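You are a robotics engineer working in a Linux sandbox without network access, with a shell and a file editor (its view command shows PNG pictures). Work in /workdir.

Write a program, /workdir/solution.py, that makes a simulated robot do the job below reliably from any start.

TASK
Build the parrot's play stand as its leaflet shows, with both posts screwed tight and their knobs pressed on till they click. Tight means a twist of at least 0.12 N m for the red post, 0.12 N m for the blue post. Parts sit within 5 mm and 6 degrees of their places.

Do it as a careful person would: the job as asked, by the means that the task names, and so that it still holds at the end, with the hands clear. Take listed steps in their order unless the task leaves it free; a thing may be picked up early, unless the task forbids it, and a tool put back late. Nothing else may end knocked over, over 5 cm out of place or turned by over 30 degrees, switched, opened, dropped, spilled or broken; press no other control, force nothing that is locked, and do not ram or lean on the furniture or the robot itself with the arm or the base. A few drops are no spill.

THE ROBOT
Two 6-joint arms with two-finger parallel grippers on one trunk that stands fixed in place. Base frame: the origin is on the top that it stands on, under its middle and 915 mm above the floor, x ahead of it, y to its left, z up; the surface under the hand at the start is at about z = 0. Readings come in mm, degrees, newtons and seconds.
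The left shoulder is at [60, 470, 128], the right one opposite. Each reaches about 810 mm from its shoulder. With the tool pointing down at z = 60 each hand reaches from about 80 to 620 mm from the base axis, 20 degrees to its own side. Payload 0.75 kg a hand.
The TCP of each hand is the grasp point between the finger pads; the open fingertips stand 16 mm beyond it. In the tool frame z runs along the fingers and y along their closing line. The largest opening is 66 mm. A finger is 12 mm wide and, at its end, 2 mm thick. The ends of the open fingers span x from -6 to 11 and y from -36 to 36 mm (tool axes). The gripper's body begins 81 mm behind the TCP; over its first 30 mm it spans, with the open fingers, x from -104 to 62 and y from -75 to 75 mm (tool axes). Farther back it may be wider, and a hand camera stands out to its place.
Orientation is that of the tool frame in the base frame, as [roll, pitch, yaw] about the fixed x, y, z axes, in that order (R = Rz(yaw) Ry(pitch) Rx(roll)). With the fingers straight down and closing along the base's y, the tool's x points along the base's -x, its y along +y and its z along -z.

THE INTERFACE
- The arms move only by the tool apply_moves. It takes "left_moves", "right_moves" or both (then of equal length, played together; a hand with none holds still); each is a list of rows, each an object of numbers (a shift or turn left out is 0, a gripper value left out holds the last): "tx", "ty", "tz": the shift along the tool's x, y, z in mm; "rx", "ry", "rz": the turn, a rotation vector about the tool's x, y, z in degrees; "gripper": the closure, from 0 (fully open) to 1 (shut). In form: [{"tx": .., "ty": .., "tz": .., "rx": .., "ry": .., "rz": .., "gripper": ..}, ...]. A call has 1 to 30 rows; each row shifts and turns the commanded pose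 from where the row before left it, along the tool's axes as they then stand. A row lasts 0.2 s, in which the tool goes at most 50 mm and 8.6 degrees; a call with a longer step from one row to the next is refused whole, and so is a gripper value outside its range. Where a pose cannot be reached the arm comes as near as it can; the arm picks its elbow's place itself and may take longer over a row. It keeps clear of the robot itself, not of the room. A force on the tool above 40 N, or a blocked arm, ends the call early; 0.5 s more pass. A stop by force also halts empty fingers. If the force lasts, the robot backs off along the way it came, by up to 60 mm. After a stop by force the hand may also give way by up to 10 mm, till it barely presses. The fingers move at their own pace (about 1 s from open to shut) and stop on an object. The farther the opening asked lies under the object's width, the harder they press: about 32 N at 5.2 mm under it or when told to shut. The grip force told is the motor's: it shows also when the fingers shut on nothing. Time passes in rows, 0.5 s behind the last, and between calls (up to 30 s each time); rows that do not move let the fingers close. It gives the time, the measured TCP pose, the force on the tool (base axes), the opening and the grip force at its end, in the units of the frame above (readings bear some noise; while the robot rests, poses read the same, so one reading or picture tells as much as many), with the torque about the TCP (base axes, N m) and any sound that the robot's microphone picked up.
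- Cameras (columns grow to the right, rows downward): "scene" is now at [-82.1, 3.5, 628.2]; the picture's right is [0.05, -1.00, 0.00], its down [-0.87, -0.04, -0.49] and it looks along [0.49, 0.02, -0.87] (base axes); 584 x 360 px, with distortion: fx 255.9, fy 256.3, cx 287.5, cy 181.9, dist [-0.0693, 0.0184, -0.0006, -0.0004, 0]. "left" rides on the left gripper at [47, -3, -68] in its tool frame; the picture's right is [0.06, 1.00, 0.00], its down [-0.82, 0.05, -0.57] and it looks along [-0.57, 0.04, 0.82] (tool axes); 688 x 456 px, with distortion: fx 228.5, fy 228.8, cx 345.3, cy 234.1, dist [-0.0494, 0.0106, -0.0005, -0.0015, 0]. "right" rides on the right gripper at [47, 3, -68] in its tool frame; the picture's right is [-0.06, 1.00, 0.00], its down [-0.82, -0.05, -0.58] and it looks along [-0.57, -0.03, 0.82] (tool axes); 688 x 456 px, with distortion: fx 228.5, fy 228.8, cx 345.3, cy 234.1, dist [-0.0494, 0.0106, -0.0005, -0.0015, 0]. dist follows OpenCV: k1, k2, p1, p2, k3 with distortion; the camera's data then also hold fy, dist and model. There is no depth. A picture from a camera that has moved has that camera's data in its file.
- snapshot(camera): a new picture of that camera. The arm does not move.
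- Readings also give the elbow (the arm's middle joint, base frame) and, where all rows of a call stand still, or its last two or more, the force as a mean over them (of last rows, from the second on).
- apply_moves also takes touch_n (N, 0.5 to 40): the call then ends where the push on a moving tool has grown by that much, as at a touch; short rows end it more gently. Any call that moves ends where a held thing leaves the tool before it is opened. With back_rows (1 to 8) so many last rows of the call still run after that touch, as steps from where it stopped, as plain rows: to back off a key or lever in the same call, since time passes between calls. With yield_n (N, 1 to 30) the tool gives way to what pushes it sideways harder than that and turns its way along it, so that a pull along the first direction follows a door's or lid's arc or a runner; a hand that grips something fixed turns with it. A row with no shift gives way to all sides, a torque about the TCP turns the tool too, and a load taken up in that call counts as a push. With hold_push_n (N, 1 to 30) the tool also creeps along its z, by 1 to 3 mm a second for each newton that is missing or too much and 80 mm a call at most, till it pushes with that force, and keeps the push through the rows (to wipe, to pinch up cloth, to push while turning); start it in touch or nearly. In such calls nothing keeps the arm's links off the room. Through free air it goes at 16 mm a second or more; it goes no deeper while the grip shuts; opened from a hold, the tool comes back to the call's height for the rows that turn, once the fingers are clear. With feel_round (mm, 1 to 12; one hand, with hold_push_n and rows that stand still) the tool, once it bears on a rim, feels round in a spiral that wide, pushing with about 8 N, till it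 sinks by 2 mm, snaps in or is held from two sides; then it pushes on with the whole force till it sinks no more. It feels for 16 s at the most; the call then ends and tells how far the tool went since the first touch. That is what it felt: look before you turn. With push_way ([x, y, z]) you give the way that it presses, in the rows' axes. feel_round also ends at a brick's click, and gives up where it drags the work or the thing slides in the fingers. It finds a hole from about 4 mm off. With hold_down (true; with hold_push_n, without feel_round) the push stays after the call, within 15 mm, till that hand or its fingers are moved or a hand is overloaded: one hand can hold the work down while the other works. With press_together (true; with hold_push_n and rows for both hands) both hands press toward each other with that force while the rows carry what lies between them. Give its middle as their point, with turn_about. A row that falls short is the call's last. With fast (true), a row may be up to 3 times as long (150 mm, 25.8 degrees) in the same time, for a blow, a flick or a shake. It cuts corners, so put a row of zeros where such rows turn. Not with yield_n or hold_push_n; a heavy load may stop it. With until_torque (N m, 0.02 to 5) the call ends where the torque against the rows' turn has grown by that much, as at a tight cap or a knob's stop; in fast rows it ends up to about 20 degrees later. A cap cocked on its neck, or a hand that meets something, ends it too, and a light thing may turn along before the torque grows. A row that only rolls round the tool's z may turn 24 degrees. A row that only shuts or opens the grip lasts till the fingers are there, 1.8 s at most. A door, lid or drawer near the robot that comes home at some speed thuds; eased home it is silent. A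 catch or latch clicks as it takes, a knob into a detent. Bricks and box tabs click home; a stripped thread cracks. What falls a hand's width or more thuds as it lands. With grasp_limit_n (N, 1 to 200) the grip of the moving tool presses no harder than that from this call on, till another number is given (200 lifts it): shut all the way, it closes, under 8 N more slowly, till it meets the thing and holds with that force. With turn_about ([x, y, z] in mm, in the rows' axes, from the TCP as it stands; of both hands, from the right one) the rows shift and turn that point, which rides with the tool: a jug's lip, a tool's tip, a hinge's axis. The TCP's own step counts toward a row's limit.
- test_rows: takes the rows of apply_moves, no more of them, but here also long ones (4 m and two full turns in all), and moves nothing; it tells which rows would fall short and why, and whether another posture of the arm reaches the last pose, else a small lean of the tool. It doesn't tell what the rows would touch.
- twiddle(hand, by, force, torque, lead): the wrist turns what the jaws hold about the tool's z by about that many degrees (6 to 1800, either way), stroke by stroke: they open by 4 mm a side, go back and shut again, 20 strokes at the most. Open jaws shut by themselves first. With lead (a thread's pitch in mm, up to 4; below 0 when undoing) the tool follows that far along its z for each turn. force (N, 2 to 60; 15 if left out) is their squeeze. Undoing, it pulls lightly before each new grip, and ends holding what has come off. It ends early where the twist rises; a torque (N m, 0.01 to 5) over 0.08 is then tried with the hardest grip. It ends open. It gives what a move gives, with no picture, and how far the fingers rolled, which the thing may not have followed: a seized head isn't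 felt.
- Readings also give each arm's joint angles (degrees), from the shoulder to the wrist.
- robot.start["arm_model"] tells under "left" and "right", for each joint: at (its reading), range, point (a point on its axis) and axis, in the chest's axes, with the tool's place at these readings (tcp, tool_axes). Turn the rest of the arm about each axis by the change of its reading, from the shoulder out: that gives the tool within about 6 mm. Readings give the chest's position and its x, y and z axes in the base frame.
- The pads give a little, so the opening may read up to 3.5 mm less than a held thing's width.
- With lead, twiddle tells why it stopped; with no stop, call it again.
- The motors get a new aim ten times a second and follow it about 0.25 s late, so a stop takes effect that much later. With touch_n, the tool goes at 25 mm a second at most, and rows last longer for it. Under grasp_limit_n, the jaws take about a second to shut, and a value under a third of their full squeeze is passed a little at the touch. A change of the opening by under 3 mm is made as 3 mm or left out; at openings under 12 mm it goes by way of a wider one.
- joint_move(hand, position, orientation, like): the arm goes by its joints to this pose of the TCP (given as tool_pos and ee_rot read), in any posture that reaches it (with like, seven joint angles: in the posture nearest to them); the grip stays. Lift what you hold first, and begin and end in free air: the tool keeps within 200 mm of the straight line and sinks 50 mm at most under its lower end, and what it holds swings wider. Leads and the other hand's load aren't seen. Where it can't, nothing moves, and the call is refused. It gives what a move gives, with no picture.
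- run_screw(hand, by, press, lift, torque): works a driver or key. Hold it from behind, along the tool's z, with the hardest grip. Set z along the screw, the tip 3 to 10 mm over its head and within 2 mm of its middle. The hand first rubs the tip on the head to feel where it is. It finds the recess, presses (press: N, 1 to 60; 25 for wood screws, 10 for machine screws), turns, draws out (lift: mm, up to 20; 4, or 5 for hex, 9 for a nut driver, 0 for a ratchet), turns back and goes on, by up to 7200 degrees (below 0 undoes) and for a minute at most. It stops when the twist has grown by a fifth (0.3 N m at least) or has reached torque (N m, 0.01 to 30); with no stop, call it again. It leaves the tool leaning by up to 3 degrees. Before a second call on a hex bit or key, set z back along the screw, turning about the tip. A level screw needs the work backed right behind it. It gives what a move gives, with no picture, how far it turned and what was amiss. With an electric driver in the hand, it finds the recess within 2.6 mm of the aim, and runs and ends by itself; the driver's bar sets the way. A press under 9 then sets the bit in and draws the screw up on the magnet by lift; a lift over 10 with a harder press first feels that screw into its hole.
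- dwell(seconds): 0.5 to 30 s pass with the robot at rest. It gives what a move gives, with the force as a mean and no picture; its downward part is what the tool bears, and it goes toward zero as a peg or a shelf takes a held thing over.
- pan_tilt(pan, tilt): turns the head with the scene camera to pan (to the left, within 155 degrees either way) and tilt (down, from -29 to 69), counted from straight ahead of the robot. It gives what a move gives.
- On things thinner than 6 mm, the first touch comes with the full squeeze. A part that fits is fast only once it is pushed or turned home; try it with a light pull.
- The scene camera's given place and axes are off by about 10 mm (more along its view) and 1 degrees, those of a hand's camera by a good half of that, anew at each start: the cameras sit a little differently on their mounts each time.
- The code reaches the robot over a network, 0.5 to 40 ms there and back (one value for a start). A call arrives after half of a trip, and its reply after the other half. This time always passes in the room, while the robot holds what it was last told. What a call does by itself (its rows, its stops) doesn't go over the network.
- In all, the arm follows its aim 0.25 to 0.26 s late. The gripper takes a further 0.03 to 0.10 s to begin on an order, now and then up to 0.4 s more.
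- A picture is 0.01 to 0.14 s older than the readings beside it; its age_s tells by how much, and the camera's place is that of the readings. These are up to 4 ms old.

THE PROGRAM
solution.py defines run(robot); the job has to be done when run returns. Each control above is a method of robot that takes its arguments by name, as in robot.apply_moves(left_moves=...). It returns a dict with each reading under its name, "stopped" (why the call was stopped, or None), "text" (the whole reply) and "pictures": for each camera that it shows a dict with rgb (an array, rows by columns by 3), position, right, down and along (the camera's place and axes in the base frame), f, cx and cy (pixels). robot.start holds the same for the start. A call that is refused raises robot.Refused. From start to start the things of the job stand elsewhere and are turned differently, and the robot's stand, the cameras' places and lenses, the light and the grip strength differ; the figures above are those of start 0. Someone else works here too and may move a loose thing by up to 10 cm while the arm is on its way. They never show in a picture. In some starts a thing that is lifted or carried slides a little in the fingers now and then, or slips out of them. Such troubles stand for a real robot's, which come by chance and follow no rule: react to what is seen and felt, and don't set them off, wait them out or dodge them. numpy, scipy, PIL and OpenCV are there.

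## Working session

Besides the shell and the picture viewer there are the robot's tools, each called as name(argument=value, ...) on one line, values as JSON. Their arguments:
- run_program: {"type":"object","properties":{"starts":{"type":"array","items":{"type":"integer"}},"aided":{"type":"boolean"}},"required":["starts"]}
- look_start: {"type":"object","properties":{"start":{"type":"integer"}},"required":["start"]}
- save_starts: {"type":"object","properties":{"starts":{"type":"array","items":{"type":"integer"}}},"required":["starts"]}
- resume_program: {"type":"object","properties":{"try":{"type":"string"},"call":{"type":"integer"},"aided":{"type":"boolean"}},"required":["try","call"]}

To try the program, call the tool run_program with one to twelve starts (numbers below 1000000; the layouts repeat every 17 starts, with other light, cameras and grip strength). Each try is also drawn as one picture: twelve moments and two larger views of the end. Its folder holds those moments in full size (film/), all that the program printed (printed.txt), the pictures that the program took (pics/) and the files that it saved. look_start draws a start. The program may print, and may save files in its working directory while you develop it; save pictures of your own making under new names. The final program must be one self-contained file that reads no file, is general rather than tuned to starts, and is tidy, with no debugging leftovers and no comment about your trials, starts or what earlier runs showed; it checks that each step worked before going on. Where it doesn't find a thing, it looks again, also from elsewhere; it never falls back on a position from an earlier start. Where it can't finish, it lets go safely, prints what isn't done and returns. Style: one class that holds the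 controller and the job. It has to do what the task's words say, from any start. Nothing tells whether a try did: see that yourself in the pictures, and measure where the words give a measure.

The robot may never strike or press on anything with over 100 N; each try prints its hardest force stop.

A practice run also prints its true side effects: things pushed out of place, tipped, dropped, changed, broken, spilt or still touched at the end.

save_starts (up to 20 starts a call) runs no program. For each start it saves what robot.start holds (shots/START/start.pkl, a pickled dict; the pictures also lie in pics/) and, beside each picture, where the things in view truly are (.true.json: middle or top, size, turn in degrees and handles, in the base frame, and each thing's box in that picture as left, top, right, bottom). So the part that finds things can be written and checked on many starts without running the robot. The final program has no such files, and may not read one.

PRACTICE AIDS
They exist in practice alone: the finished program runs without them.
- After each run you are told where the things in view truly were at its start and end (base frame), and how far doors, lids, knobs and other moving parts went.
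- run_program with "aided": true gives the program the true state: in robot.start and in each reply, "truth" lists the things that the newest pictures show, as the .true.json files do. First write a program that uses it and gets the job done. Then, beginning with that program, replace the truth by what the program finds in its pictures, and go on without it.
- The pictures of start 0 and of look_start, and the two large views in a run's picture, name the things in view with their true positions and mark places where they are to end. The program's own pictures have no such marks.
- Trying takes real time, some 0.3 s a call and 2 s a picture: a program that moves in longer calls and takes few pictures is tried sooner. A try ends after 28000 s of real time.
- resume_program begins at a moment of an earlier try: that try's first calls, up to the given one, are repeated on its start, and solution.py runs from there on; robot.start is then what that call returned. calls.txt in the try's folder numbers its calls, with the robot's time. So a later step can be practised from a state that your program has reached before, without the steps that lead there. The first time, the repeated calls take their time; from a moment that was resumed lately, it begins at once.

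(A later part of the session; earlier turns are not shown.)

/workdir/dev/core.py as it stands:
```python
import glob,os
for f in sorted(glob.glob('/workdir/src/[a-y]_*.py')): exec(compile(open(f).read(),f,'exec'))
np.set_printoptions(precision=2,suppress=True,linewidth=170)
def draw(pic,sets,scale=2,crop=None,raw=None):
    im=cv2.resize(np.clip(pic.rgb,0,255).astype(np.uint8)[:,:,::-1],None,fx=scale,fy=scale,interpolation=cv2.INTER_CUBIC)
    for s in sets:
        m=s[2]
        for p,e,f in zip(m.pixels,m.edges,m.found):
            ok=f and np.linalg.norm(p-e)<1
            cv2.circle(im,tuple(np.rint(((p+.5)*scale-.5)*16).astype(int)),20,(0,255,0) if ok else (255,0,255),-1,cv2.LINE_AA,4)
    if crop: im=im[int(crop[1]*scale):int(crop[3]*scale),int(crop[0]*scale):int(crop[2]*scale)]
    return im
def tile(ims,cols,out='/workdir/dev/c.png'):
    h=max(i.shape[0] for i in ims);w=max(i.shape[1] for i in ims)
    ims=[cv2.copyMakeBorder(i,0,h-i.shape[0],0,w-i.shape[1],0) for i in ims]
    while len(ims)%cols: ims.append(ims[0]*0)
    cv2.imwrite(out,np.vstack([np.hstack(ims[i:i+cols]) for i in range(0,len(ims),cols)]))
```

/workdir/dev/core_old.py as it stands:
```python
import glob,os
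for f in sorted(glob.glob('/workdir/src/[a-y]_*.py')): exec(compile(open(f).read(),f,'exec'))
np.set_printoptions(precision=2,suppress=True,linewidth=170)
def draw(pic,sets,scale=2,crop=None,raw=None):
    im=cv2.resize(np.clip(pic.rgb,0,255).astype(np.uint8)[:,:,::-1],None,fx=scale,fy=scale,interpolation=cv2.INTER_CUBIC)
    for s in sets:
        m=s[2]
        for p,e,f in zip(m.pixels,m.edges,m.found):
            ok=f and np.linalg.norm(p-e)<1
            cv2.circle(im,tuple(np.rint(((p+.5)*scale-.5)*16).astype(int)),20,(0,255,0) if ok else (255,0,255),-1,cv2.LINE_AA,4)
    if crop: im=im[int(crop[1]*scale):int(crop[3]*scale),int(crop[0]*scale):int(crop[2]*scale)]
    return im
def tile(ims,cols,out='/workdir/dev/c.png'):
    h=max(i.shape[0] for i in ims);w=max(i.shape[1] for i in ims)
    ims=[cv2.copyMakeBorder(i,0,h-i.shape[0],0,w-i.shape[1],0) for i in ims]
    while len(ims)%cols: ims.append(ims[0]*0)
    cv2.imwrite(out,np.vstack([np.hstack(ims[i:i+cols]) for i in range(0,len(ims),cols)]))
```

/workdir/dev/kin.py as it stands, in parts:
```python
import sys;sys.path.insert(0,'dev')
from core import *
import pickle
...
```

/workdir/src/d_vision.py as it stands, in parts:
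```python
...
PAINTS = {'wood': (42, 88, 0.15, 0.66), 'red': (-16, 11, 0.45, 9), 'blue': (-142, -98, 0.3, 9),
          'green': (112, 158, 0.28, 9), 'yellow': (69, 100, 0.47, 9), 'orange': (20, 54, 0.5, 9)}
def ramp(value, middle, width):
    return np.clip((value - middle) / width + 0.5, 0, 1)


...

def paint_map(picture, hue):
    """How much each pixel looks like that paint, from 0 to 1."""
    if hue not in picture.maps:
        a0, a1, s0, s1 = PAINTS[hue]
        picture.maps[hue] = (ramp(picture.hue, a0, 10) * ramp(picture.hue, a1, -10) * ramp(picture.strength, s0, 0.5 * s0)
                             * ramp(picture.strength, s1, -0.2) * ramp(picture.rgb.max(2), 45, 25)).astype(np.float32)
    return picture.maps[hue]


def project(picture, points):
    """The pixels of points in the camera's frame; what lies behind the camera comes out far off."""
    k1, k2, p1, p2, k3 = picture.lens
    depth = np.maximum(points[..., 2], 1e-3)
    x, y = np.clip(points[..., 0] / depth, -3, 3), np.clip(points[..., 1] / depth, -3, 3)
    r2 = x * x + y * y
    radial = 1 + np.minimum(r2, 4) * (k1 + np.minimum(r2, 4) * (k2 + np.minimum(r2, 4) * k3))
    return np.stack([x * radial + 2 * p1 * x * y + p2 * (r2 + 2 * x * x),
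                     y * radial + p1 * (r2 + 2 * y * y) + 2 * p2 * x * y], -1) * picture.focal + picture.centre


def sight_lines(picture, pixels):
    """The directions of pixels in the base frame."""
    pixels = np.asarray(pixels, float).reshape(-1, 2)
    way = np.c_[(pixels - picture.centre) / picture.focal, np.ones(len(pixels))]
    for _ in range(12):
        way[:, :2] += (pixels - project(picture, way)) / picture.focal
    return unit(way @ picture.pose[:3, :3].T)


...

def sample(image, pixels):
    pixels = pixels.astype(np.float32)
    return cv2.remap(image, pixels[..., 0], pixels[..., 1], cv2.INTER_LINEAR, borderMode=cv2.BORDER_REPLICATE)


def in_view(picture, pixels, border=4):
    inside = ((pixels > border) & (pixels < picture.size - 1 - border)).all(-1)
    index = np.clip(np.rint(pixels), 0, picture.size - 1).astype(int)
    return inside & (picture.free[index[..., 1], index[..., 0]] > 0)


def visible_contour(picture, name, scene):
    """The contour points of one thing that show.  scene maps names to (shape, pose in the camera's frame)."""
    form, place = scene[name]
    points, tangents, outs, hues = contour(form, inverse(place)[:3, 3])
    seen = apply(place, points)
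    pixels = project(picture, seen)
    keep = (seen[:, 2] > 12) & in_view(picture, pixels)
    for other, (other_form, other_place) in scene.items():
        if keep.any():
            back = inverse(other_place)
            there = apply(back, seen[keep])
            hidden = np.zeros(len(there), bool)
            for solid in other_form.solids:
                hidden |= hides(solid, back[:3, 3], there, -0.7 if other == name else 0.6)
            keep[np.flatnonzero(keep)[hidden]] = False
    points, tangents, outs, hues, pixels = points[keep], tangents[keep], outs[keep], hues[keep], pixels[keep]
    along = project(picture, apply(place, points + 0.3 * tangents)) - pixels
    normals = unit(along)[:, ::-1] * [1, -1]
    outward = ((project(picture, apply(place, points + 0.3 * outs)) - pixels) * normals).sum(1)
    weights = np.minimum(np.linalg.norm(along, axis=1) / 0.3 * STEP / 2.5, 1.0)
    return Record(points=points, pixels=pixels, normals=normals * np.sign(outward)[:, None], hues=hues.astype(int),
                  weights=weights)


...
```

View /workdir/dev/c.png

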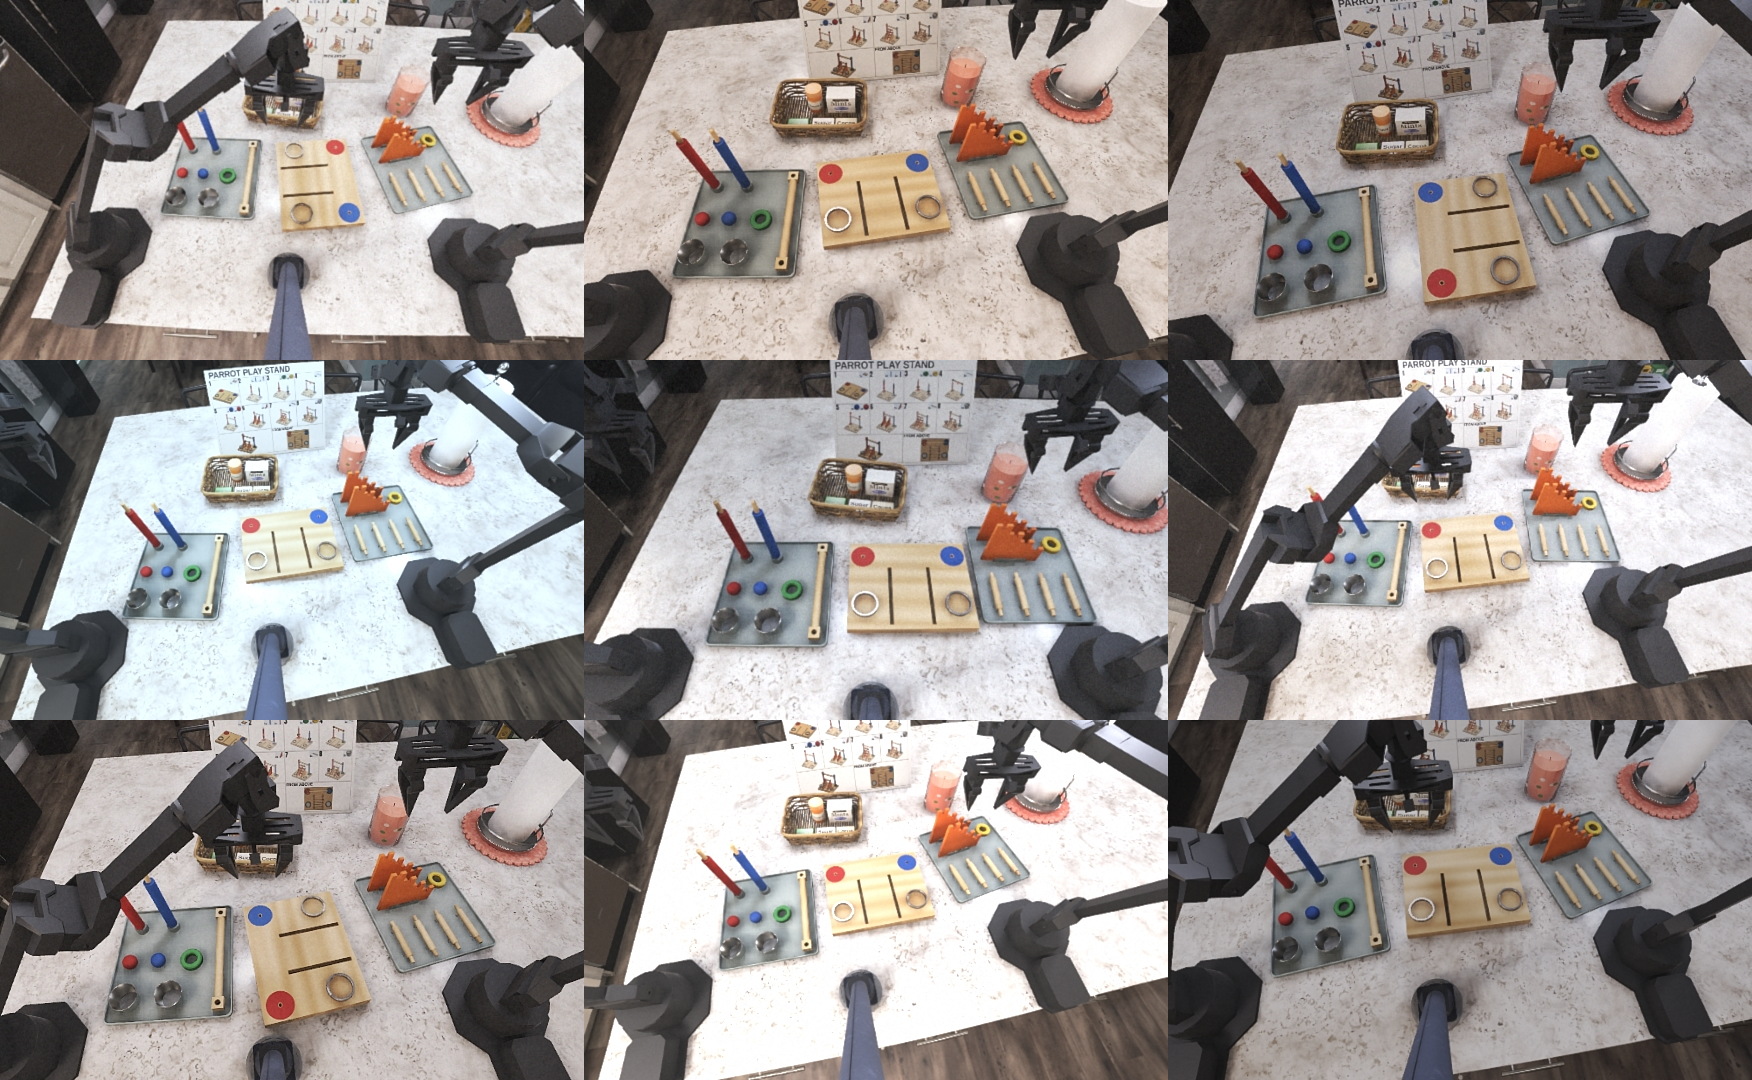

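```bash
cd /workdir; sed -i 's#/workdir/src/#/workdir/src_old/#' dev/core_old.py; sed -i 's/from core import/from core_old import/' dev/dims.py dev/kin.py
cat > src/a_geometry.py <<'E'
"""Builds the parrot's play stand with two arms, steered by the hand cameras.

Lengths are in mm and angles in degrees.  A pose is a 4 x 4 matrix, in the robot's base frame unless said otherwise.
"""
from types import SimpleNamespace as Record

import cv2
import numpy as np
from scipy.spatial.transform import Rotation

X, Y, Z = np.eye(3)


# ---------------------------------------------------------------- poses (most of these also take stacks of them)

def length(v):
    return np.linalg.norm(v, axis=-1)


def unit(v):
    v = np.asarray(v, float)
    return v / np.maximum(length(v), 1e-9)[..., None]


def cross(a, b):
    return a[..., [1, 2, 0]] * b[..., [2, 0, 1]] - a[..., [2, 0, 1]] * b[..., [1, 2, 0]]


def turn(vector):
    """The rotation matrix of a rotation vector."""
    return cv2.Rodrigues(np.radians(np.asarray(vector, float)))[0]


def turn_of(matrix):
    """The rotation vector of a rotation matrix."""
    return Rotation.from_matrix(matrix[..., :3, :3]).as_rotvec(degrees=True)


def about(axis, angle):
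    """The pose that turns about axis 0, 1 or 2."""
    angle = np.radians(angle)
    i, j = (axis + 1) % 3, (axis + 2) % 3
    t = np.zeros(np.shape(angle) + (4, 4))
    t[..., axis, axis] = t[..., 3, 3] = 1
    t[..., i, i] = t[..., j, j] = np.cos(angle)
    t[..., j, i], t[..., i, j] = np.sin(angle), -np.sin(angle)
    return t


def pose(place=(0, 0, 0), axes=None):
    t = np.tile(np.eye(4), np.shape(place)[:-1] + (1, 1))
    t[..., :3, 3] = place
    if axes is not None:
        t[..., :3, :3] = axes
    return t


def flat(x, y, z, yaw=0.0):
    return pose((x, y, z)) @ about(2, yaw)


def inverse(t):
    back = np.swapaxes(t[..., :3, :3], -1, -2)
    return pose(-(back @ t[..., :3, 3:])[..., 0], back)


def apply(t, points):
    return np.asarray(points, float) @ np.swapaxes(t[..., :3, :3], -1, -2) + (t[..., None, :3, 3] if t.ndim > 2 else t[:3, 3])


def shifted(t, shift):
    return pose(shift) @ t


def nudged(t, step):
    """The pose shifted by step[:3] and turned about its own origin by step[3:], in the outer axes."""
    return pose(t[:3, 3] + step[:3], turn(step[3:6]) @ t[:3, :3])


def gap(a, b):
    """The step with which nudged() takes pose a to pose b."""
    return np.r_[b[:3, 3] - a[:3, 3], turn_of(b[:3, :3] @ a[:3, :3].T)]


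def between(a, b, count):
    """So many evenly spaced poses after a, up to b."""
    step = gap(a, b)
    return np.array([nudged(a, step * (i + 1) / count) for i in range(count)])


def yaw_of(t):
    return np.degrees(np.arctan2(t[1, 0], t[0, 0]))


def wrap(angle, period=360.0):
    return (angle + period / 2) % period - period / 2


def angle_between(a, b):
    return np.degrees(np.arccos(np.clip((unit(a) * unit(b)).sum(-1), -1, 1)))


def align(a, b):
    """The smallest rotation that takes direction a to direction b."""
    return turn(unit(np.cross(a, b)) * angle_between(a, b))


def twists(points, axes):
    """How turns of one degree about these axes shift and turn whatever lies at the origin: a column for each."""
    axes = np.radians(axes)
    return np.vstack([cross(np.broadcast_to(points, axes.shape), axes).T, axes.T])
E
cat > src/b_shapes.py <<'E'


# ---------------------------------------------------------------- shapes
# A shape lists what of a thing can be seen (edges, rods, a ball), the room it takes up (solids), and the paint to
# look for when searching for it (probes).  An edge is a set of points, each with its tangent and the normals of the
# two faces that meet there; a painted edge lies within one face.

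HUES = ('wood', 'red', 'blue', 'green', 'yellow', 'orange', 'dark', 'steel', 'finger')
STEP = 3.0


def edge(points, tangents, first, second, hue, painted=False, step=STEP):
    rows = np.zeros((len(points), 15))
    rows[:, 0:3], rows[:, 3:6], rows[:, 6:9], rows[:, 9:12] = points, tangents, first, second
    rows[:, 12:] = HUES.index(hue), step, painted
    return rows


def spread(a, b, step=STEP):
    a, b = np.asarray(a, float), np.asarray(b, float)
    count = max(2, round(length(b - a) / step))
    return a + np.outer((np.arange(count) + 1) / (count + 1), b - a)


def line(a, b, first, second, hue, painted=False, step=STEP):
    return edge(spread(a, b, step), unit(np.subtract(b, a)), first, second, hue, painted, step)


def spokes(count, axis=Z):
    """So many directions all round an axis."""
    u = unit(cross(axis, Y if abs(axis[1]) < 0.9 else X))
    angles = np.linspace(0, 2 * np.pi, count, endpoint=False)
    return np.outer(np.cos(angles), u) + np.outer(np.sin(angles), cross(axis, u))


def circle(centre, axis, radius, hue, painted=False, side=1, step=2.5, bevel=(0, 0)):
    """A rim whose flat face looks along axis; side is -1 where the thing lies outside the circle."""
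    out = spokes(max(12, round(6.3 * radius / step)), axis)
    return edge(centre + radius * out, cross(axis, out), unit(axis + bevel[0] * side * out),
                unit(side * out + bevel[1] * axis), hue, painted, step)


def outline(corners, normal, hue, painted=False, step=STEP):
    """The edges of a flat face whose corners run anticlockwise about its normal."""
    corners = np.asarray(corners, float)
    return np.vstack([line(a, b, normal, unit(cross(b - a, normal)), hue, painted, step)
                      for a, b in zip(corners, np.roll(corners, -1, 0))])


def prism(corners, rise, hue, step=STEP):
    """The edges of a face (corners anticlockwise about rise) that is drawn out by rise."""
    corners, up = np.asarray(corners, float), unit(rise)
    rows = [outline(corners + rise, up, hue, step=step), outline(corners[::-1], -up, hue, step=step)]
    for a, b, c in zip(np.roll(corners, 1, 0), corners, np.roll(corners, -1, 0)):
        if cross(b - a, c - b) @ up > 0:
            rows.append(line(b, b + rise, unit(cross(b - a, up)), unit(cross(c - b, up)), hue, step=step))
    return np.vstack(rows)


def rectangle(x0, x1, y0, y1, z):
    return [(x0, y0, z), (x1, y0, z), (x1, y1, z), (x0, y1, z)]


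def rod(a, b, radius, hue):
    points = spread(a, b)
    rows = np.zeros((len(points), 9))
    rows[:, 0:3], rows[:, 3:6], rows[:, 6:] = points, unit(np.subtract(b, a)), (radius, HUES.index(hue), STEP)
    return rows


def box(x0, x1, y0, y1, z0, z1, round_about=None):
    """A solid: a box, or the cylinder in it about the given axis (0, 1 or 2)."""
    low, high = np.array([x0, y0, z0], float), np.array([x1, y1, z1], float)
    return Record(middle=(low + high) / 2, half=(high - low) / 2, axis=round_about)


def drum(radius, z0, z1, x=0.0, y=0.0):
    return box(x - radius, x + radius, y - radius, y + radius, z0, z1, 2)


def lattice(xs, ys, zs):
    return np.stack(np.meshgrid(xs, ys, zs, indexing='ij'), -1).reshape(-1, 3).astype(float)


def beads(solid, most=8.0):
    """Spheres (x, y, z, radius) that fill a solid."""
    radius = min(most, solid.half.min())
    reach = solid.half - radius
    points = lattice(*[np.linspace(-r, r, int(np.ceil(2 * r / max(1.5 * radius, 9))) + 1) for r in reach])
    if solid.axis is not None:
        across = np.arange(3) != solid.axis
        points[:, across] /= np.maximum(length(points[:, across]) / max(reach[across][0], 1e-6), 1)[:, None]
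    return np.c_[points + solid.middle, np.full(len(points), radius)]


def shape(edges=(), rods=(), ball=None, solids=(), probes=(), period=0, rest=0.0):
    """period is the turn about z after which it looks the same (0: any), rest the height of its origin on a top."""
    filling = np.vstack([np.zeros((1, 4)), *[beads(solid) for solid in solids]])[bool(solids):]
    middle = (filling[:, :3].min(0) + filling[:, :3].max(0)) / 2
    return Record(edges=np.vstack([np.zeros((0, 15)), *edges]), rods=np.vstack([np.zeros((0, 9)), *rods]), ball=ball,
                  solids=solids, beads=filling, middle=middle, radius=length(filling[:, :3] - middle).max() + 14,
                  probes=probes, period=period, rest=rest)


def contour(form, eye):
    """The points of a shape that can show as an edge from eye: rows of point, tangent, outward way, hue, spacing."""
    e = form.edges
    sight = unit(eye - e[:, 0:3])
    first, second = (sight * e[:, 6:9]).sum(1), (sight * e[:, 9:12]).sum(1)
    painted = e[:, 14] > 0
    out = np.where(painted[:, None], e[:, 9:12], e[:, 6:9] + e[:, 9:12])
    rows = [np.c_[e[:, 0:6], out, e[:, 12:14]][np.where(painted, first > 0.15, first * second < 0)]]
    r = form.rods
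    across = eye - r[:, 0:3]
    across -= (across * r[:, 3:6]).sum(1, keepdims=True) * r[:, 3:6]
    cos = r[:, 6] / np.maximum(length(across), 1e-6)
    r, across, cos = r[cos < 0.9], unit(across[cos < 0.9]), cos[cos < 0.9, None]
    for sign in (1, -1):
        out = cos * across + sign * np.sqrt(1 - cos ** 2) * cross(r[:, 3:6], across)
        rows.append(np.c_[r[:, 0:3] + r[:, 6:7] * out, r[:, 3:6], out, r[:, 7:9]])
    if form.ball:
        middle, radius, hue = form.ball
        way = unit(eye - middle)
        cos = min(radius / length(eye - middle), 0.9)
        rim = circle(middle + radius * cos * way, way, radius * np.sqrt(1 - cos ** 2), hue, step=2.0)
        rows.append(np.c_[rim[:, 0:6], rim[:, 9:14]][rim[:, 2] > 1.0])
    return np.vstack(rows)


def hides(solid, eye, points, margins):
    """Which of the points lie behind the solid, grown by their margins, as seen from eye."""
    start, way, half = eye - solid.middle, points - eye, np.maximum(solid.half + margins[:, None], 0.1)
    way = np.where(np.abs(way) < 1e-9, 1e-9, way)
    a, b = (-half - start) / way, (half - start) / way
    enter, leave = np.minimum(a, b), np.maximum(a, b)
    if solid.axis is not None:
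        i, j = [k for k in range(3) if k != solid.axis]
        square = way[:, i] ** 2 + way[:, j] ** 2
        middle = -(start[i] * way[:, i] + start[j] * way[:, j]) / square
        chord = middle ** 2 - (start[i] ** 2 + start[j] ** 2 - half[:, i] ** 2) / square
        root = np.sqrt(np.maximum(chord, 0))
        enter[:, i], leave[:, i] = middle - root, np.where(chord > 0, middle + root, -1)
    enter, leave = enter.max(1), leave.min(1)
    return (enter < leave) & (enter < 1 - (2.0 + 2 * np.maximum(margins, 0)) / length(way)) & (leave > 0)


def behind_spheres(spheres, eye, points):
    """For each of the points, whether any sphere (x, y, z, radius) stands between it and eye."""
    centres = spheres[:, :3] - eye
    along = unit(points - eye) @ centres.T
    return (((centres ** 2).sum(1) - along ** 2 < spheres[:, 3] ** 2) & (along > 0)
            & (along < length(points - eye)[:, None])).any(1)


def distance_to(solid, points):
    """The distance of the points from the solid, below zero inside it."""
    d = np.abs(points - solid.middle)
    if solid.axis is None:
        d = d - solid.half
    else:
        i, j = [k for k in range(3) if k != solid.axis]
        d = np.stack([np.hypot(d[..., i], d[..., j]) - solid.half[i], d[..., solid.axis] - solid.half[solid.axis]], -1)
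    return length(np.maximum(d, 0)) + np.minimum(d.max(-1), 0)
E
cat > src/c_parts.py <<'E'


# ---------------------------------------------------------------- the kit

TRAY_FLOOR, BASE_TOP = 5.0, 26.0
POST_X, POST_Y, STUD, SHOULDER, POST_LENGTH = 108.0, 72.0, 18.0, 174.0, 205.0
SLOT_X, SLOT_Y, SLOT_DEPTH = 45.0, -30.0, 15.0
CUP_X, CUP_Y = 100.0, -55.0
STAIRS = [(-52.5 + 35 * k, 50.0 + 28 * k) for k in range(4)]  # middle and top of each step of a ladder side
NOTCH_DEPTH, PEG = 12.0, 4.4
BOTH = (-1, 1)


def base_shape():
    edges = [prism(rectangle(-140, 140, -110, 110, 0), BASE_TOP * Z, 'wood', 5.0)]
    probes = [(lattice((-125, -65, -20, 20, 65, 125), (-98, -5, 25), [BASE_TOP]), 'wood', 1.0),
              (spokes(24) * [190, 160, 0] + BASE_TOP * Z, 'wood', -0.3)]
    for sign, hue in zip(BOTH, ('red', 'blue')):
        disc = np.array([sign * POST_X, POST_Y, BASE_TOP])
        edges += [circle(disc, Z, 28.7, hue, True),
                  outline(rectangle(sign * SLOT_X - 4.35, sign * SLOT_X + 4.35, SLOT_Y - 70.4, SLOT_Y + 70.4, BASE_TOP),
                          Z, 'dark', True)]
        probes += [(disc + 21 * spokes(8), hue, 1.0), (disc + 37 * spokes(8), hue, -0.5)]
    return shape(edges, solids=[box(-140, 140, -110, 110, 0, BASE_TOP),
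                                *[drum(29, BASE_TOP, BASE_TOP + 8.5, sign * CUP_X, CUP_Y) for sign in BOTH]],
                 probes=probes, period=360)


def post_shape(hue):
    """The origin is the tip of the threaded stud."""
    heights = np.linspace(35, 165, 6)
    return shape([circle(SHOULDER * Z, Z, 11, hue), circle(STUD * Z, -Z, 11, hue), circle(POST_LENGTH * Z, Z, 5, 'wood')],
                 [rod((STUD + 8) * Z, SHOULDER * Z, 11, hue), rod(SHOULDER * Z, (POST_LENGTH - 1) * Z, 5, 'wood')],
                 solids=[drum(3, 0, STUD), drum(11, STUD, SHOULDER), drum(5, SHOULDER, POST_LENGTH)],
                 probes=[(lattice((-4, 4), (-4, 4), heights), hue, 1.0), (lattice((-14, 14), (-14, 14), heights), hue, -0.4),
                         (lattice([0], [0], (0, 200)), hue, -0.3)], rest=3.0)


def ring_shape(hue):
    edges = [circle(13.7 * Z, Z, 12, hue, side=-1)]
    for top, way in ((16, Z), (0, -Z)):
        edges += [circle(top * Z - 2.3 * way, way, 24, hue, bevel=(1, 0)), circle(top * Z, way, 21.7, hue, bevel=(0, 1))]
    return shape(edges, [rod(2 * Z, 14 * Z, 24, hue)], solids=[drum(6, 0.5, 15.5, *17.5 * way[:2]) for way in spokes(12)],
                 probes=[(18 * spokes(12) + 14 * Z, hue, 1.0), (35 * spokes(12) + 9 * Z, hue, -0.7)])


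def knob_shape(hue):
    return shape(ball=(11.9 * Z, 15.7, hue), solids=[drum(14.5, 6.5, 17.5), drum(10.5, 0, 23.5)],
                 probes=[(9 * spokes(8) + 12 * Z, hue, 1.0), (25 * spokes(12) + 12 * Z, hue, -2.0)])


def perch_shape():
    ends = [(sign * POST_X - 12, sign * POST_X + 12) for sign in BOTH]
    along = np.linspace(-114, 114, 14)
    return shape([*[prism(rectangle(*end, -12, 12, 0), 18 * Z, 'wood') for end in ends],
                  *[circle(np.array([sign * POST_X, 0, 18]), Z, 5.5, 'dark', True, step=2) for sign in BOTH]],
                 [rod((-96, 0, 9), (96, 0, 9), 9, 'wood')],
                 solids=[box(-96, 96, -9, 9, 0, 18, 0), *[box(*end, -12, 12, 0, 18) for end in ends]],
                 probes=[(lattice(along, (-4, 4), [10]), 'wood', 1.0), (lattice(along, (-19, 19), [10]), 'wood', -1.0),
                         (lattice((-130, 130), [0], [10]), 'wood', -0.3)], period=180)


def side_shape():
    """A ladder side stands across x, with its tall end toward +y."""
    corners, solids, inside, outside = [(-70, 0), (70, 0)], [], [], [(0, -80, 25), (0, 80, 25), (0, 80, 105)]
    for middle, top in STAIRS[::-1]:
        floor = top - NOTCH_DEPTH
        corners += [(middle + 17.5, top), (middle + 5.1, top), (middle + 5.1, floor), (middle - 5.1, floor),
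                    (middle - 5.1, top), (middle - 17.5, top)]
        solids += [box(-4, 4, middle - 17.5, middle + 17.5, 0, floor), box(-4, 4, middle - 17.5, middle - 5.1, floor - 5, top),
                   box(-4, 4, middle + 5.1, middle + 17.5, floor - 5, top)]
        inside += [(0, middle + shift, height) for shift in (-11, 11) for height in (15, top - 5)]
        outside += [(0, middle - 5, top + 15), (-12, middle, 0), (12, middle, 0)]
    edges = prism([(-4, y, z) for y, z in corners], 8 * X, 'orange')
    return shape([edges[(edges[:, 2] > 12) | (np.abs(edges[:, 1]) > 45)]], solids=solids, period=360,
                 probes=[(np.array(inside, float), 'orange', 1.0), (np.array(outside, float), 'orange', -0.8)])


def rung_shape():
    """The origin is the middle of the rung, which lies along x."""
    along = np.linspace(-35, 35, 6)
    return shape([circle(sign * end * X, sign * X, radius, 'wood', step=2) for sign in BOTH for end, radius in ((39, 7.5), (55, PEG))],
                 [rod(-39 * X, 39 * X, 7.5, 'wood'), *[rod(sign * 39 * X, sign * 55 * X, PEG, 'wood') for sign in BOTH]],
                 solids=[box(-39, 39, -7.5, 7.5, -7.5, 7.5, 0), box(-55, 55, -PEG, PEG, -PEG, PEG, 0)],
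                 probes=[(lattice(along, (-3, 3), [0]), 'wood', 0.75), (lattice((-49, 49), [0], [0]), 'wood', 0.25),
                         (lattice(along, (-15, 15), [0]), 'wood', -1.0), (lattice((-64, 64), [0], [0]), 'wood', -0.5)],
                 period=180, rest=7.3)


def cup_shape():
    return shape([circle(35 * Z, Z, 27.5, 'steel', True)], solids=[drum(22, 0, 18), drum(26, 18, 34)],
                 probes=[(27.5 * way[None] + 35 * Z, 'rim %d' % (k % 12), 1 / 24) for k, way in enumerate(spokes(24))])


def finger_shape(opening):
    """The edges of the fingers that their own camera sees, in the tool's frame."""
    lines = (((7, 0, 16), (-2.4, 0, 15.9), (0, -1, 0.3)), ((-2.4, 0, 15.9), (-28.86, 7.25, -55), (-0.3, -1, 0)),
             ((7.84, 2.43, 14), (15.29, 19.91, -25), (1, 1, 0)))
    return shape([line((a + opening / 2 * Y) * [1, sign, 1], (b + opening / 2 * Y) * [1, sign, 1], (0.3, 0, -1),
                       np.multiply(out, [1, sign, 1]), 'finger', True, 2.0) for a, b, out in lines for sign in BOTH])


def kit():
    """The shape of each thing by its name, in the order in which they are best searched for."""
    return {'base': base_shape(), 'red post': post_shape('red'), 'blue post': post_shape('blue'),
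            'red knob': knob_shape('red'), 'blue knob': knob_shape('blue'),
            'yellow ring': ring_shape('yellow'), 'green ring': ring_shape('green'), 'perch': perch_shape(),
            **{f'side {k}': side_shape() for k in (1, 2)}, **{f'rung {k}': rung_shape() for k in (1, 2, 3, 4)},
            **{f'cup {k}': cup_shape() for k in (1, 2)}}
E
python3 - <<'E'
s=open('/workdir/src_old/d_vision.py').read()
head=s[:s.index('def paint_map')]
proj=s[s.index('def project'):s.index('def sight_lines')]
samp=s[s.index('def sample'):s.index('def visible_contour')]
new=head+'''def paint_map(picture, hue):
    """How much each pixel looks like that paint, from 0 to 1."""
    if hue not in picture.maps:
        a0, a1, s0, s1 = PAINTS[hue]
        picture.maps[hue] = (ramp(picture.hue, a0, 10) * ramp(picture.hue, a1, -10) * ramp(picture.strength, s0, 0.5 * s0)
                             * ramp(picture.strength, s1, -0.2) * ramp(picture.rgb.max(2), 45, 25)).astype(np.float32)
    return picture.maps[hue]


'''+proj+'''def pixels_of(picture, points):
    return project(picture, apply(inverse(picture.pose), points))


'''+samp+'''def blank_fingers(picture, mount, opening):
    """Marks the pixels that the camera's own fingers cover."""
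    corners = np.array([(-38, 9.8, -80), (-2.4, 0, 16), (8, 0, 17), (8, 2.5, 15), (17, 23, -33), (20, 60, -37), (20, 120, -50)])
    covered = np.zeros_like(picture.free)
    for sign in BOTH:
        pixels = project(picture, apply(inverse(mount), (corners + opening / 2 * Y) * [1, sign, 1]))
        pixels = np.vstack([pixels, picture.centre + [sign * 900, 500], [pixels[0, 0], picture.centre[1] + 500]])
        cv2.fillPoly(covered, [np.rint(pixels).astype(np.int32)], 1)
    picture.free[cv2.dilate(covered, np.ones((7, 7))) > 0] = 0


def visible_marks(picture, scene, spheres):
    """The contour points of the things in scene, a list of (shape, pose), that nothing hides."""
    eye = picture.pose[:3, 3]
    rows = []
    for owner, (form, place) in enumerate(scene):
        c = contour(form, apply(inverse(place), eye))
        rows.append(np.c_[apply(place, c[:, 0:3]), c[:, 3:6] @ place[:3, :3].T, c[:, 6:9] @ place[:3, :3].T, c[:, 9:],
                          np.full(len(c), owner)])
    rows = np.vstack(rows)
    rows = rows[((rows[:, :3] - eye) @ picture.pose[:3, 2] > 12) & in_view(picture, pixels_of(picture, rows[:, :3]))]
    hidden = behind_spheres(spheres, eye, rows[:, :3])
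    for owner, (form, place) in enumerate(scene):
        middle = apply(place, form.middle) - eye
        near = np.flatnonzero(~hidden & (length(cross(unit(rows[:, :3] - eye), middle)) < form.radius))
        back = inverse(place)
        for solid in form.solids if len(near) else ():
            hidden[near] |= hides(solid, apply(back, eye), apply(back, rows[near, :3]), np.where(rows[near, 11] == owner, -0.7, 0.6))
    rows = rows[~hidden]
    points = rows[:, :3]
    pixels = pixels_of(picture, points)
    slopes = np.stack([(pixels_of(picture, points + 0.1 * axis) - pixels) / 0.1 for axis in (X, Y, Z)], 2)
    along, outward = (slopes @ rows[:, 3:6, None])[..., 0], (slopes @ rows[:, 6:9, None])[..., 0]
    normals = unit(along)[:, ::-1] * [1, -1]
    normals *= np.sign((outward * normals).sum(1, keepdims=True))
    return Record(points=points, pixels=pixels, normals=normals, slopes=(normals[:, :, None] * slopes).sum(1),
                  hues=rows[:, 9].astype(int), owners=rows[:, 11].astype(int),
                  weights=np.minimum(length(along) * rows[:, 10] / 2.5, 1.0))


def find_edges(picture, marks, reaches):
    """Searches across each mark, as far as its reach, for its edge: the offset in pixels and whether there was one."""
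    offsets = np.arange(-np.ceil(reaches.max()) - 3, np.ceil(reaches.max()) + 3.1, 0.5)
    grid = marks.pixels[:, None] + offsets[:, None] * marks.normals[:, None]
    along = marks.normals[:, None, ::-1] * [1, -1]
    colours = (sample(picture.rgb, grid) + sample(picture.rgb, grid + along) + sample(picture.rgb, grid - along)) / 3
    slope = np.zeros(grid.shape[:2])
    slope[:, 1:-1] = length(colours[:, 2:] - colours[:, :-2])
    fits = np.zeros(grid.shape[:2])
    for index in np.unique(marks.hues):
        rows, hue = marks.hues == index, HUES[index]
        values = sample(paint_map(picture, hue) if hue in PAINTS else picture.light, grid[rows])
        inner, outer = np.roll(values, 4, 1), np.roll(values, -4, 1)
        if hue in PAINTS:
            fits[rows] = inner * (1 - 0.7 * outer) * np.minimum(slope[rows] / 14, 1) * ramp(slope[rows], 40, 200)
        elif hue == 'steel':
            fits[rows] = np.minimum(slope[rows] / 60, 1)
        else:
            fits[rows] = np.minimum((outer - inner) / (1.2 if hue == 'dark' else 1.0), 1)
    peak = (slope >= np.roll(slope, 1, 1)) & (slope > np.roll(slope, -1, 1)) & (np.abs(offsets) <= reaches[:, None])
    fits *= peak & (fits > 0.1) & in_view(picture, grid, 2)
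    best = np.argmax(fits * np.exp(-(offsets / reaches[:, None]) ** 2), 1)
    rows = np.arange(len(best))
    found = fits[rows, best] > 0
    best = np.clip(best, 1, len(offsets) - 2)
    left, middle, right = slope[rows, best - 1], slope[rows, best], slope[rows, best + 1]
    fine = np.clip(0.5 * (left - right) / np.minimum(left - 2 * middle + right, -1e-6), -0.5, 0.5)
    return offsets[best] + 0.5 * fine, found


def top_view(picture, hue, xs, ys, height):
    """What shows at each spot of a level: a paint, or for 'rim k' an edge across the k-th of twelve directions."""
    pixels = pixels_of(picture, lattice(xs, ys, [height])).reshape(len(xs), len(ys), 2)
    seen = in_view(picture, pixels)
    if hue in PAINTS:
        return sample(paint_map(picture, hue), pixels) * seen
    down, right = np.gradient(cv2.GaussianBlur(sample(picture.light, pixels), (0, 0), 0.6), xs[1] - xs[0])
    way = spokes(24)[int(hue.split()[1])]
    across, along = np.abs(down * way[0] + right * way[1]), np.abs(down * way[1] - right * way[0])
    return cv2.dilate(np.clip((across - 1.5 * along) / 0.04, 0, 1).astype(np.float32), np.ones((2, 2))) * seen


def likely_places(picture, form, floor, low, high, cell):
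    """Where between the corners low and high a shape may stand on a floor: (score up to 1, pose), best first."""
    rim = int(max(np.abs(points[:, :2]).max() for points, _, _ in form.probes) * 1.5 / cell) + 1
    xs, ys = [np.arange(a - rim * cell, b + rim * cell, cell) for a, b in zip(low, high)]
    size = np.array([len(xs), len(ys)]) - 2 * rim
    best, best_yaw, views = np.full(size, -9.0), np.zeros(size), {}
    for yaw in np.arange(0, max(form.period, 1), 4.0):
        score = np.zeros(size, np.float32)
        for points, hue, weight in form.probes:
            for x, y, z in apply(flat(0, 0, floor + form.rest, yaw), points):
                if (hue, z) not in views:
                    views[hue, z] = top_view(picture, hue, xs, ys, z).astype(np.float32)
                i, j = rim + round(x / cell), rim + round(y / cell)
                score += np.float32(weight / len(points)) * views[hue, z][i:i + size[0], j:j + size[1]]
        best_yaw[score > best] = yaw
        best = np.maximum(best, score)
    best = best / sum(max(weight, 0) for _, _, weight in form.probes)
    smooth = cv2.GaussianBlur(best, (0, 0), 0.8)
    span = 2 * int(15 / cell) + 1
    peaks = np.argwhere((smooth >= cv2.dilate(smooth, np.ones((span, span)))) & (best > 0.2))
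    return sorted(((best[i, j], flat(xs[i + rim], ys[j + rim], floor + form.rest, best_yaw[i, j])) for i, j in peaks),
                  key=lambda found: -found[0])
'''
open('/workdir/src/d_vision.py','w').write(new)
E
cat > src/e_arm.py <<'E'


# ---------------------------------------------------------------- the arms

HANDS = ('left', 'right')
SHOULDERS = {'left': np.array([60.0, 470.0, 128.0]), 'right': np.array([60.0, -470.0, 128.0])}
MIRROR = {'left': np.array([-1, 1, 1, -1, 1, -1]), 'right': np.ones(6)}
UPPER_ARM, ELBOW_BEND, FOREARM, HAND = 305.94, 11.31, 300.0, 200.0
JOINT_LOW, JOINT_HIGH = np.array([-120, -95, 30, -165, -98, -168]), np.array([120, 64, 168, 165, 120, 168])
DOWN = about(1, 180.0)
OPEN = 66.0


def links(hand, q):
    """The tool's pose, and a point and the axis of each joint.  Joint angles are counted alike for both arms."""
    base = pose(SHOULDERS[hand]) @ about(2, q[..., 0])
    elbow = base @ about(1, q[..., 1] + ELBOW_BEND) @ pose(UPPER_ARM * Z) @ about(1, q[..., 2] - ELBOW_BEND)
    wrist = elbow @ pose(FOREARM * Z) @ about(2, q[..., 3])
    tool = wrist @ about(1, q[..., 4]) @ about(2, q[..., 5]) @ pose(HAND * Z)
    return (tool, np.stack([t[..., :3, 3] for t in (base, base, elbow, wrist, wrist, wrist)], -2),
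            np.stack([t[..., :3, k] for t, k in zip((base, base, elbow, wrist, wrist, tool), (2, 1, 1, 2, 1, 2))], -2))


def joints_for(hand, tool, near=np.zeros(6)):
    """The joint angles for a pose of the tool, with the forearm's roll nearest to that of near; NaN out of reach."""
    wrist = tool[..., :3, 3] - HAND * tool[..., :3, 2] - SHOULDERS[hand]
    out, up, span = length(wrist[..., :2]), wrist[..., 2], length(wrist)
    span = np.where((span > 60) & (span < UPPER_ARM + FOREARM), span, np.nan)
    upper = np.arctan2(out, up) - np.arccos((span ** 2 + UPPER_ARM ** 2 - FOREARM ** 2) / (2 * span * UPPER_ARM))
    fore = np.degrees(np.arctan2(out - UPPER_ARM * np.sin(upper), up - UPPER_ARM * np.cos(upper)))
    q1, q2 = np.degrees(np.arctan2(wrist[..., 1], wrist[..., 0])), np.degrees(upper) - ELBOW_BEND
    rest = about(1, -fore) @ about(2, -q1) @ tool
    q4, q5, q6 = np.degrees([np.arctan2(rest[..., 1, 2], rest[..., 0, 2]), np.arccos(np.clip(rest[..., 2, 2], -1, 1)),
                             np.arctan2(rest[..., 2, 1], -rest[..., 2, 0])])
    flip = np.abs(wrap(q4 - near[..., 3])) > 90
    return np.stack([q1, q2, fore - q2, wrap(q4 + 180 * flip), np.where(flip, -q5, q5), wrap(q6 + 180 * flip)], -1)


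def leeway(q):
    """How far the nearest joint is from the end of its useful range."""
    return np.nan_to_num(np.minimum(q - JOINT_LOW, JOINT_HIGH - q).min(-1), nan=-99)


def burdens(hand, q):
    """The torque of the arm's own weight on each joint, in N m."""
    tool, points, axes = links(hand, q)
    centres = np.array([points[1:3].mean(0), points[2:4].mean(0), apply(tool, (-10, 0, -120))])
    weights = np.array([[8, 7.5, 9]] * 2 + [[0, 7.5, 9]] + [[0, 0, 9]] * 3) / 1000
    return (cross(((centres - points[:, None]) * weights[..., None]).sum(1), -Z) * axes).sum(1)
E
```

```text
(no output)
```

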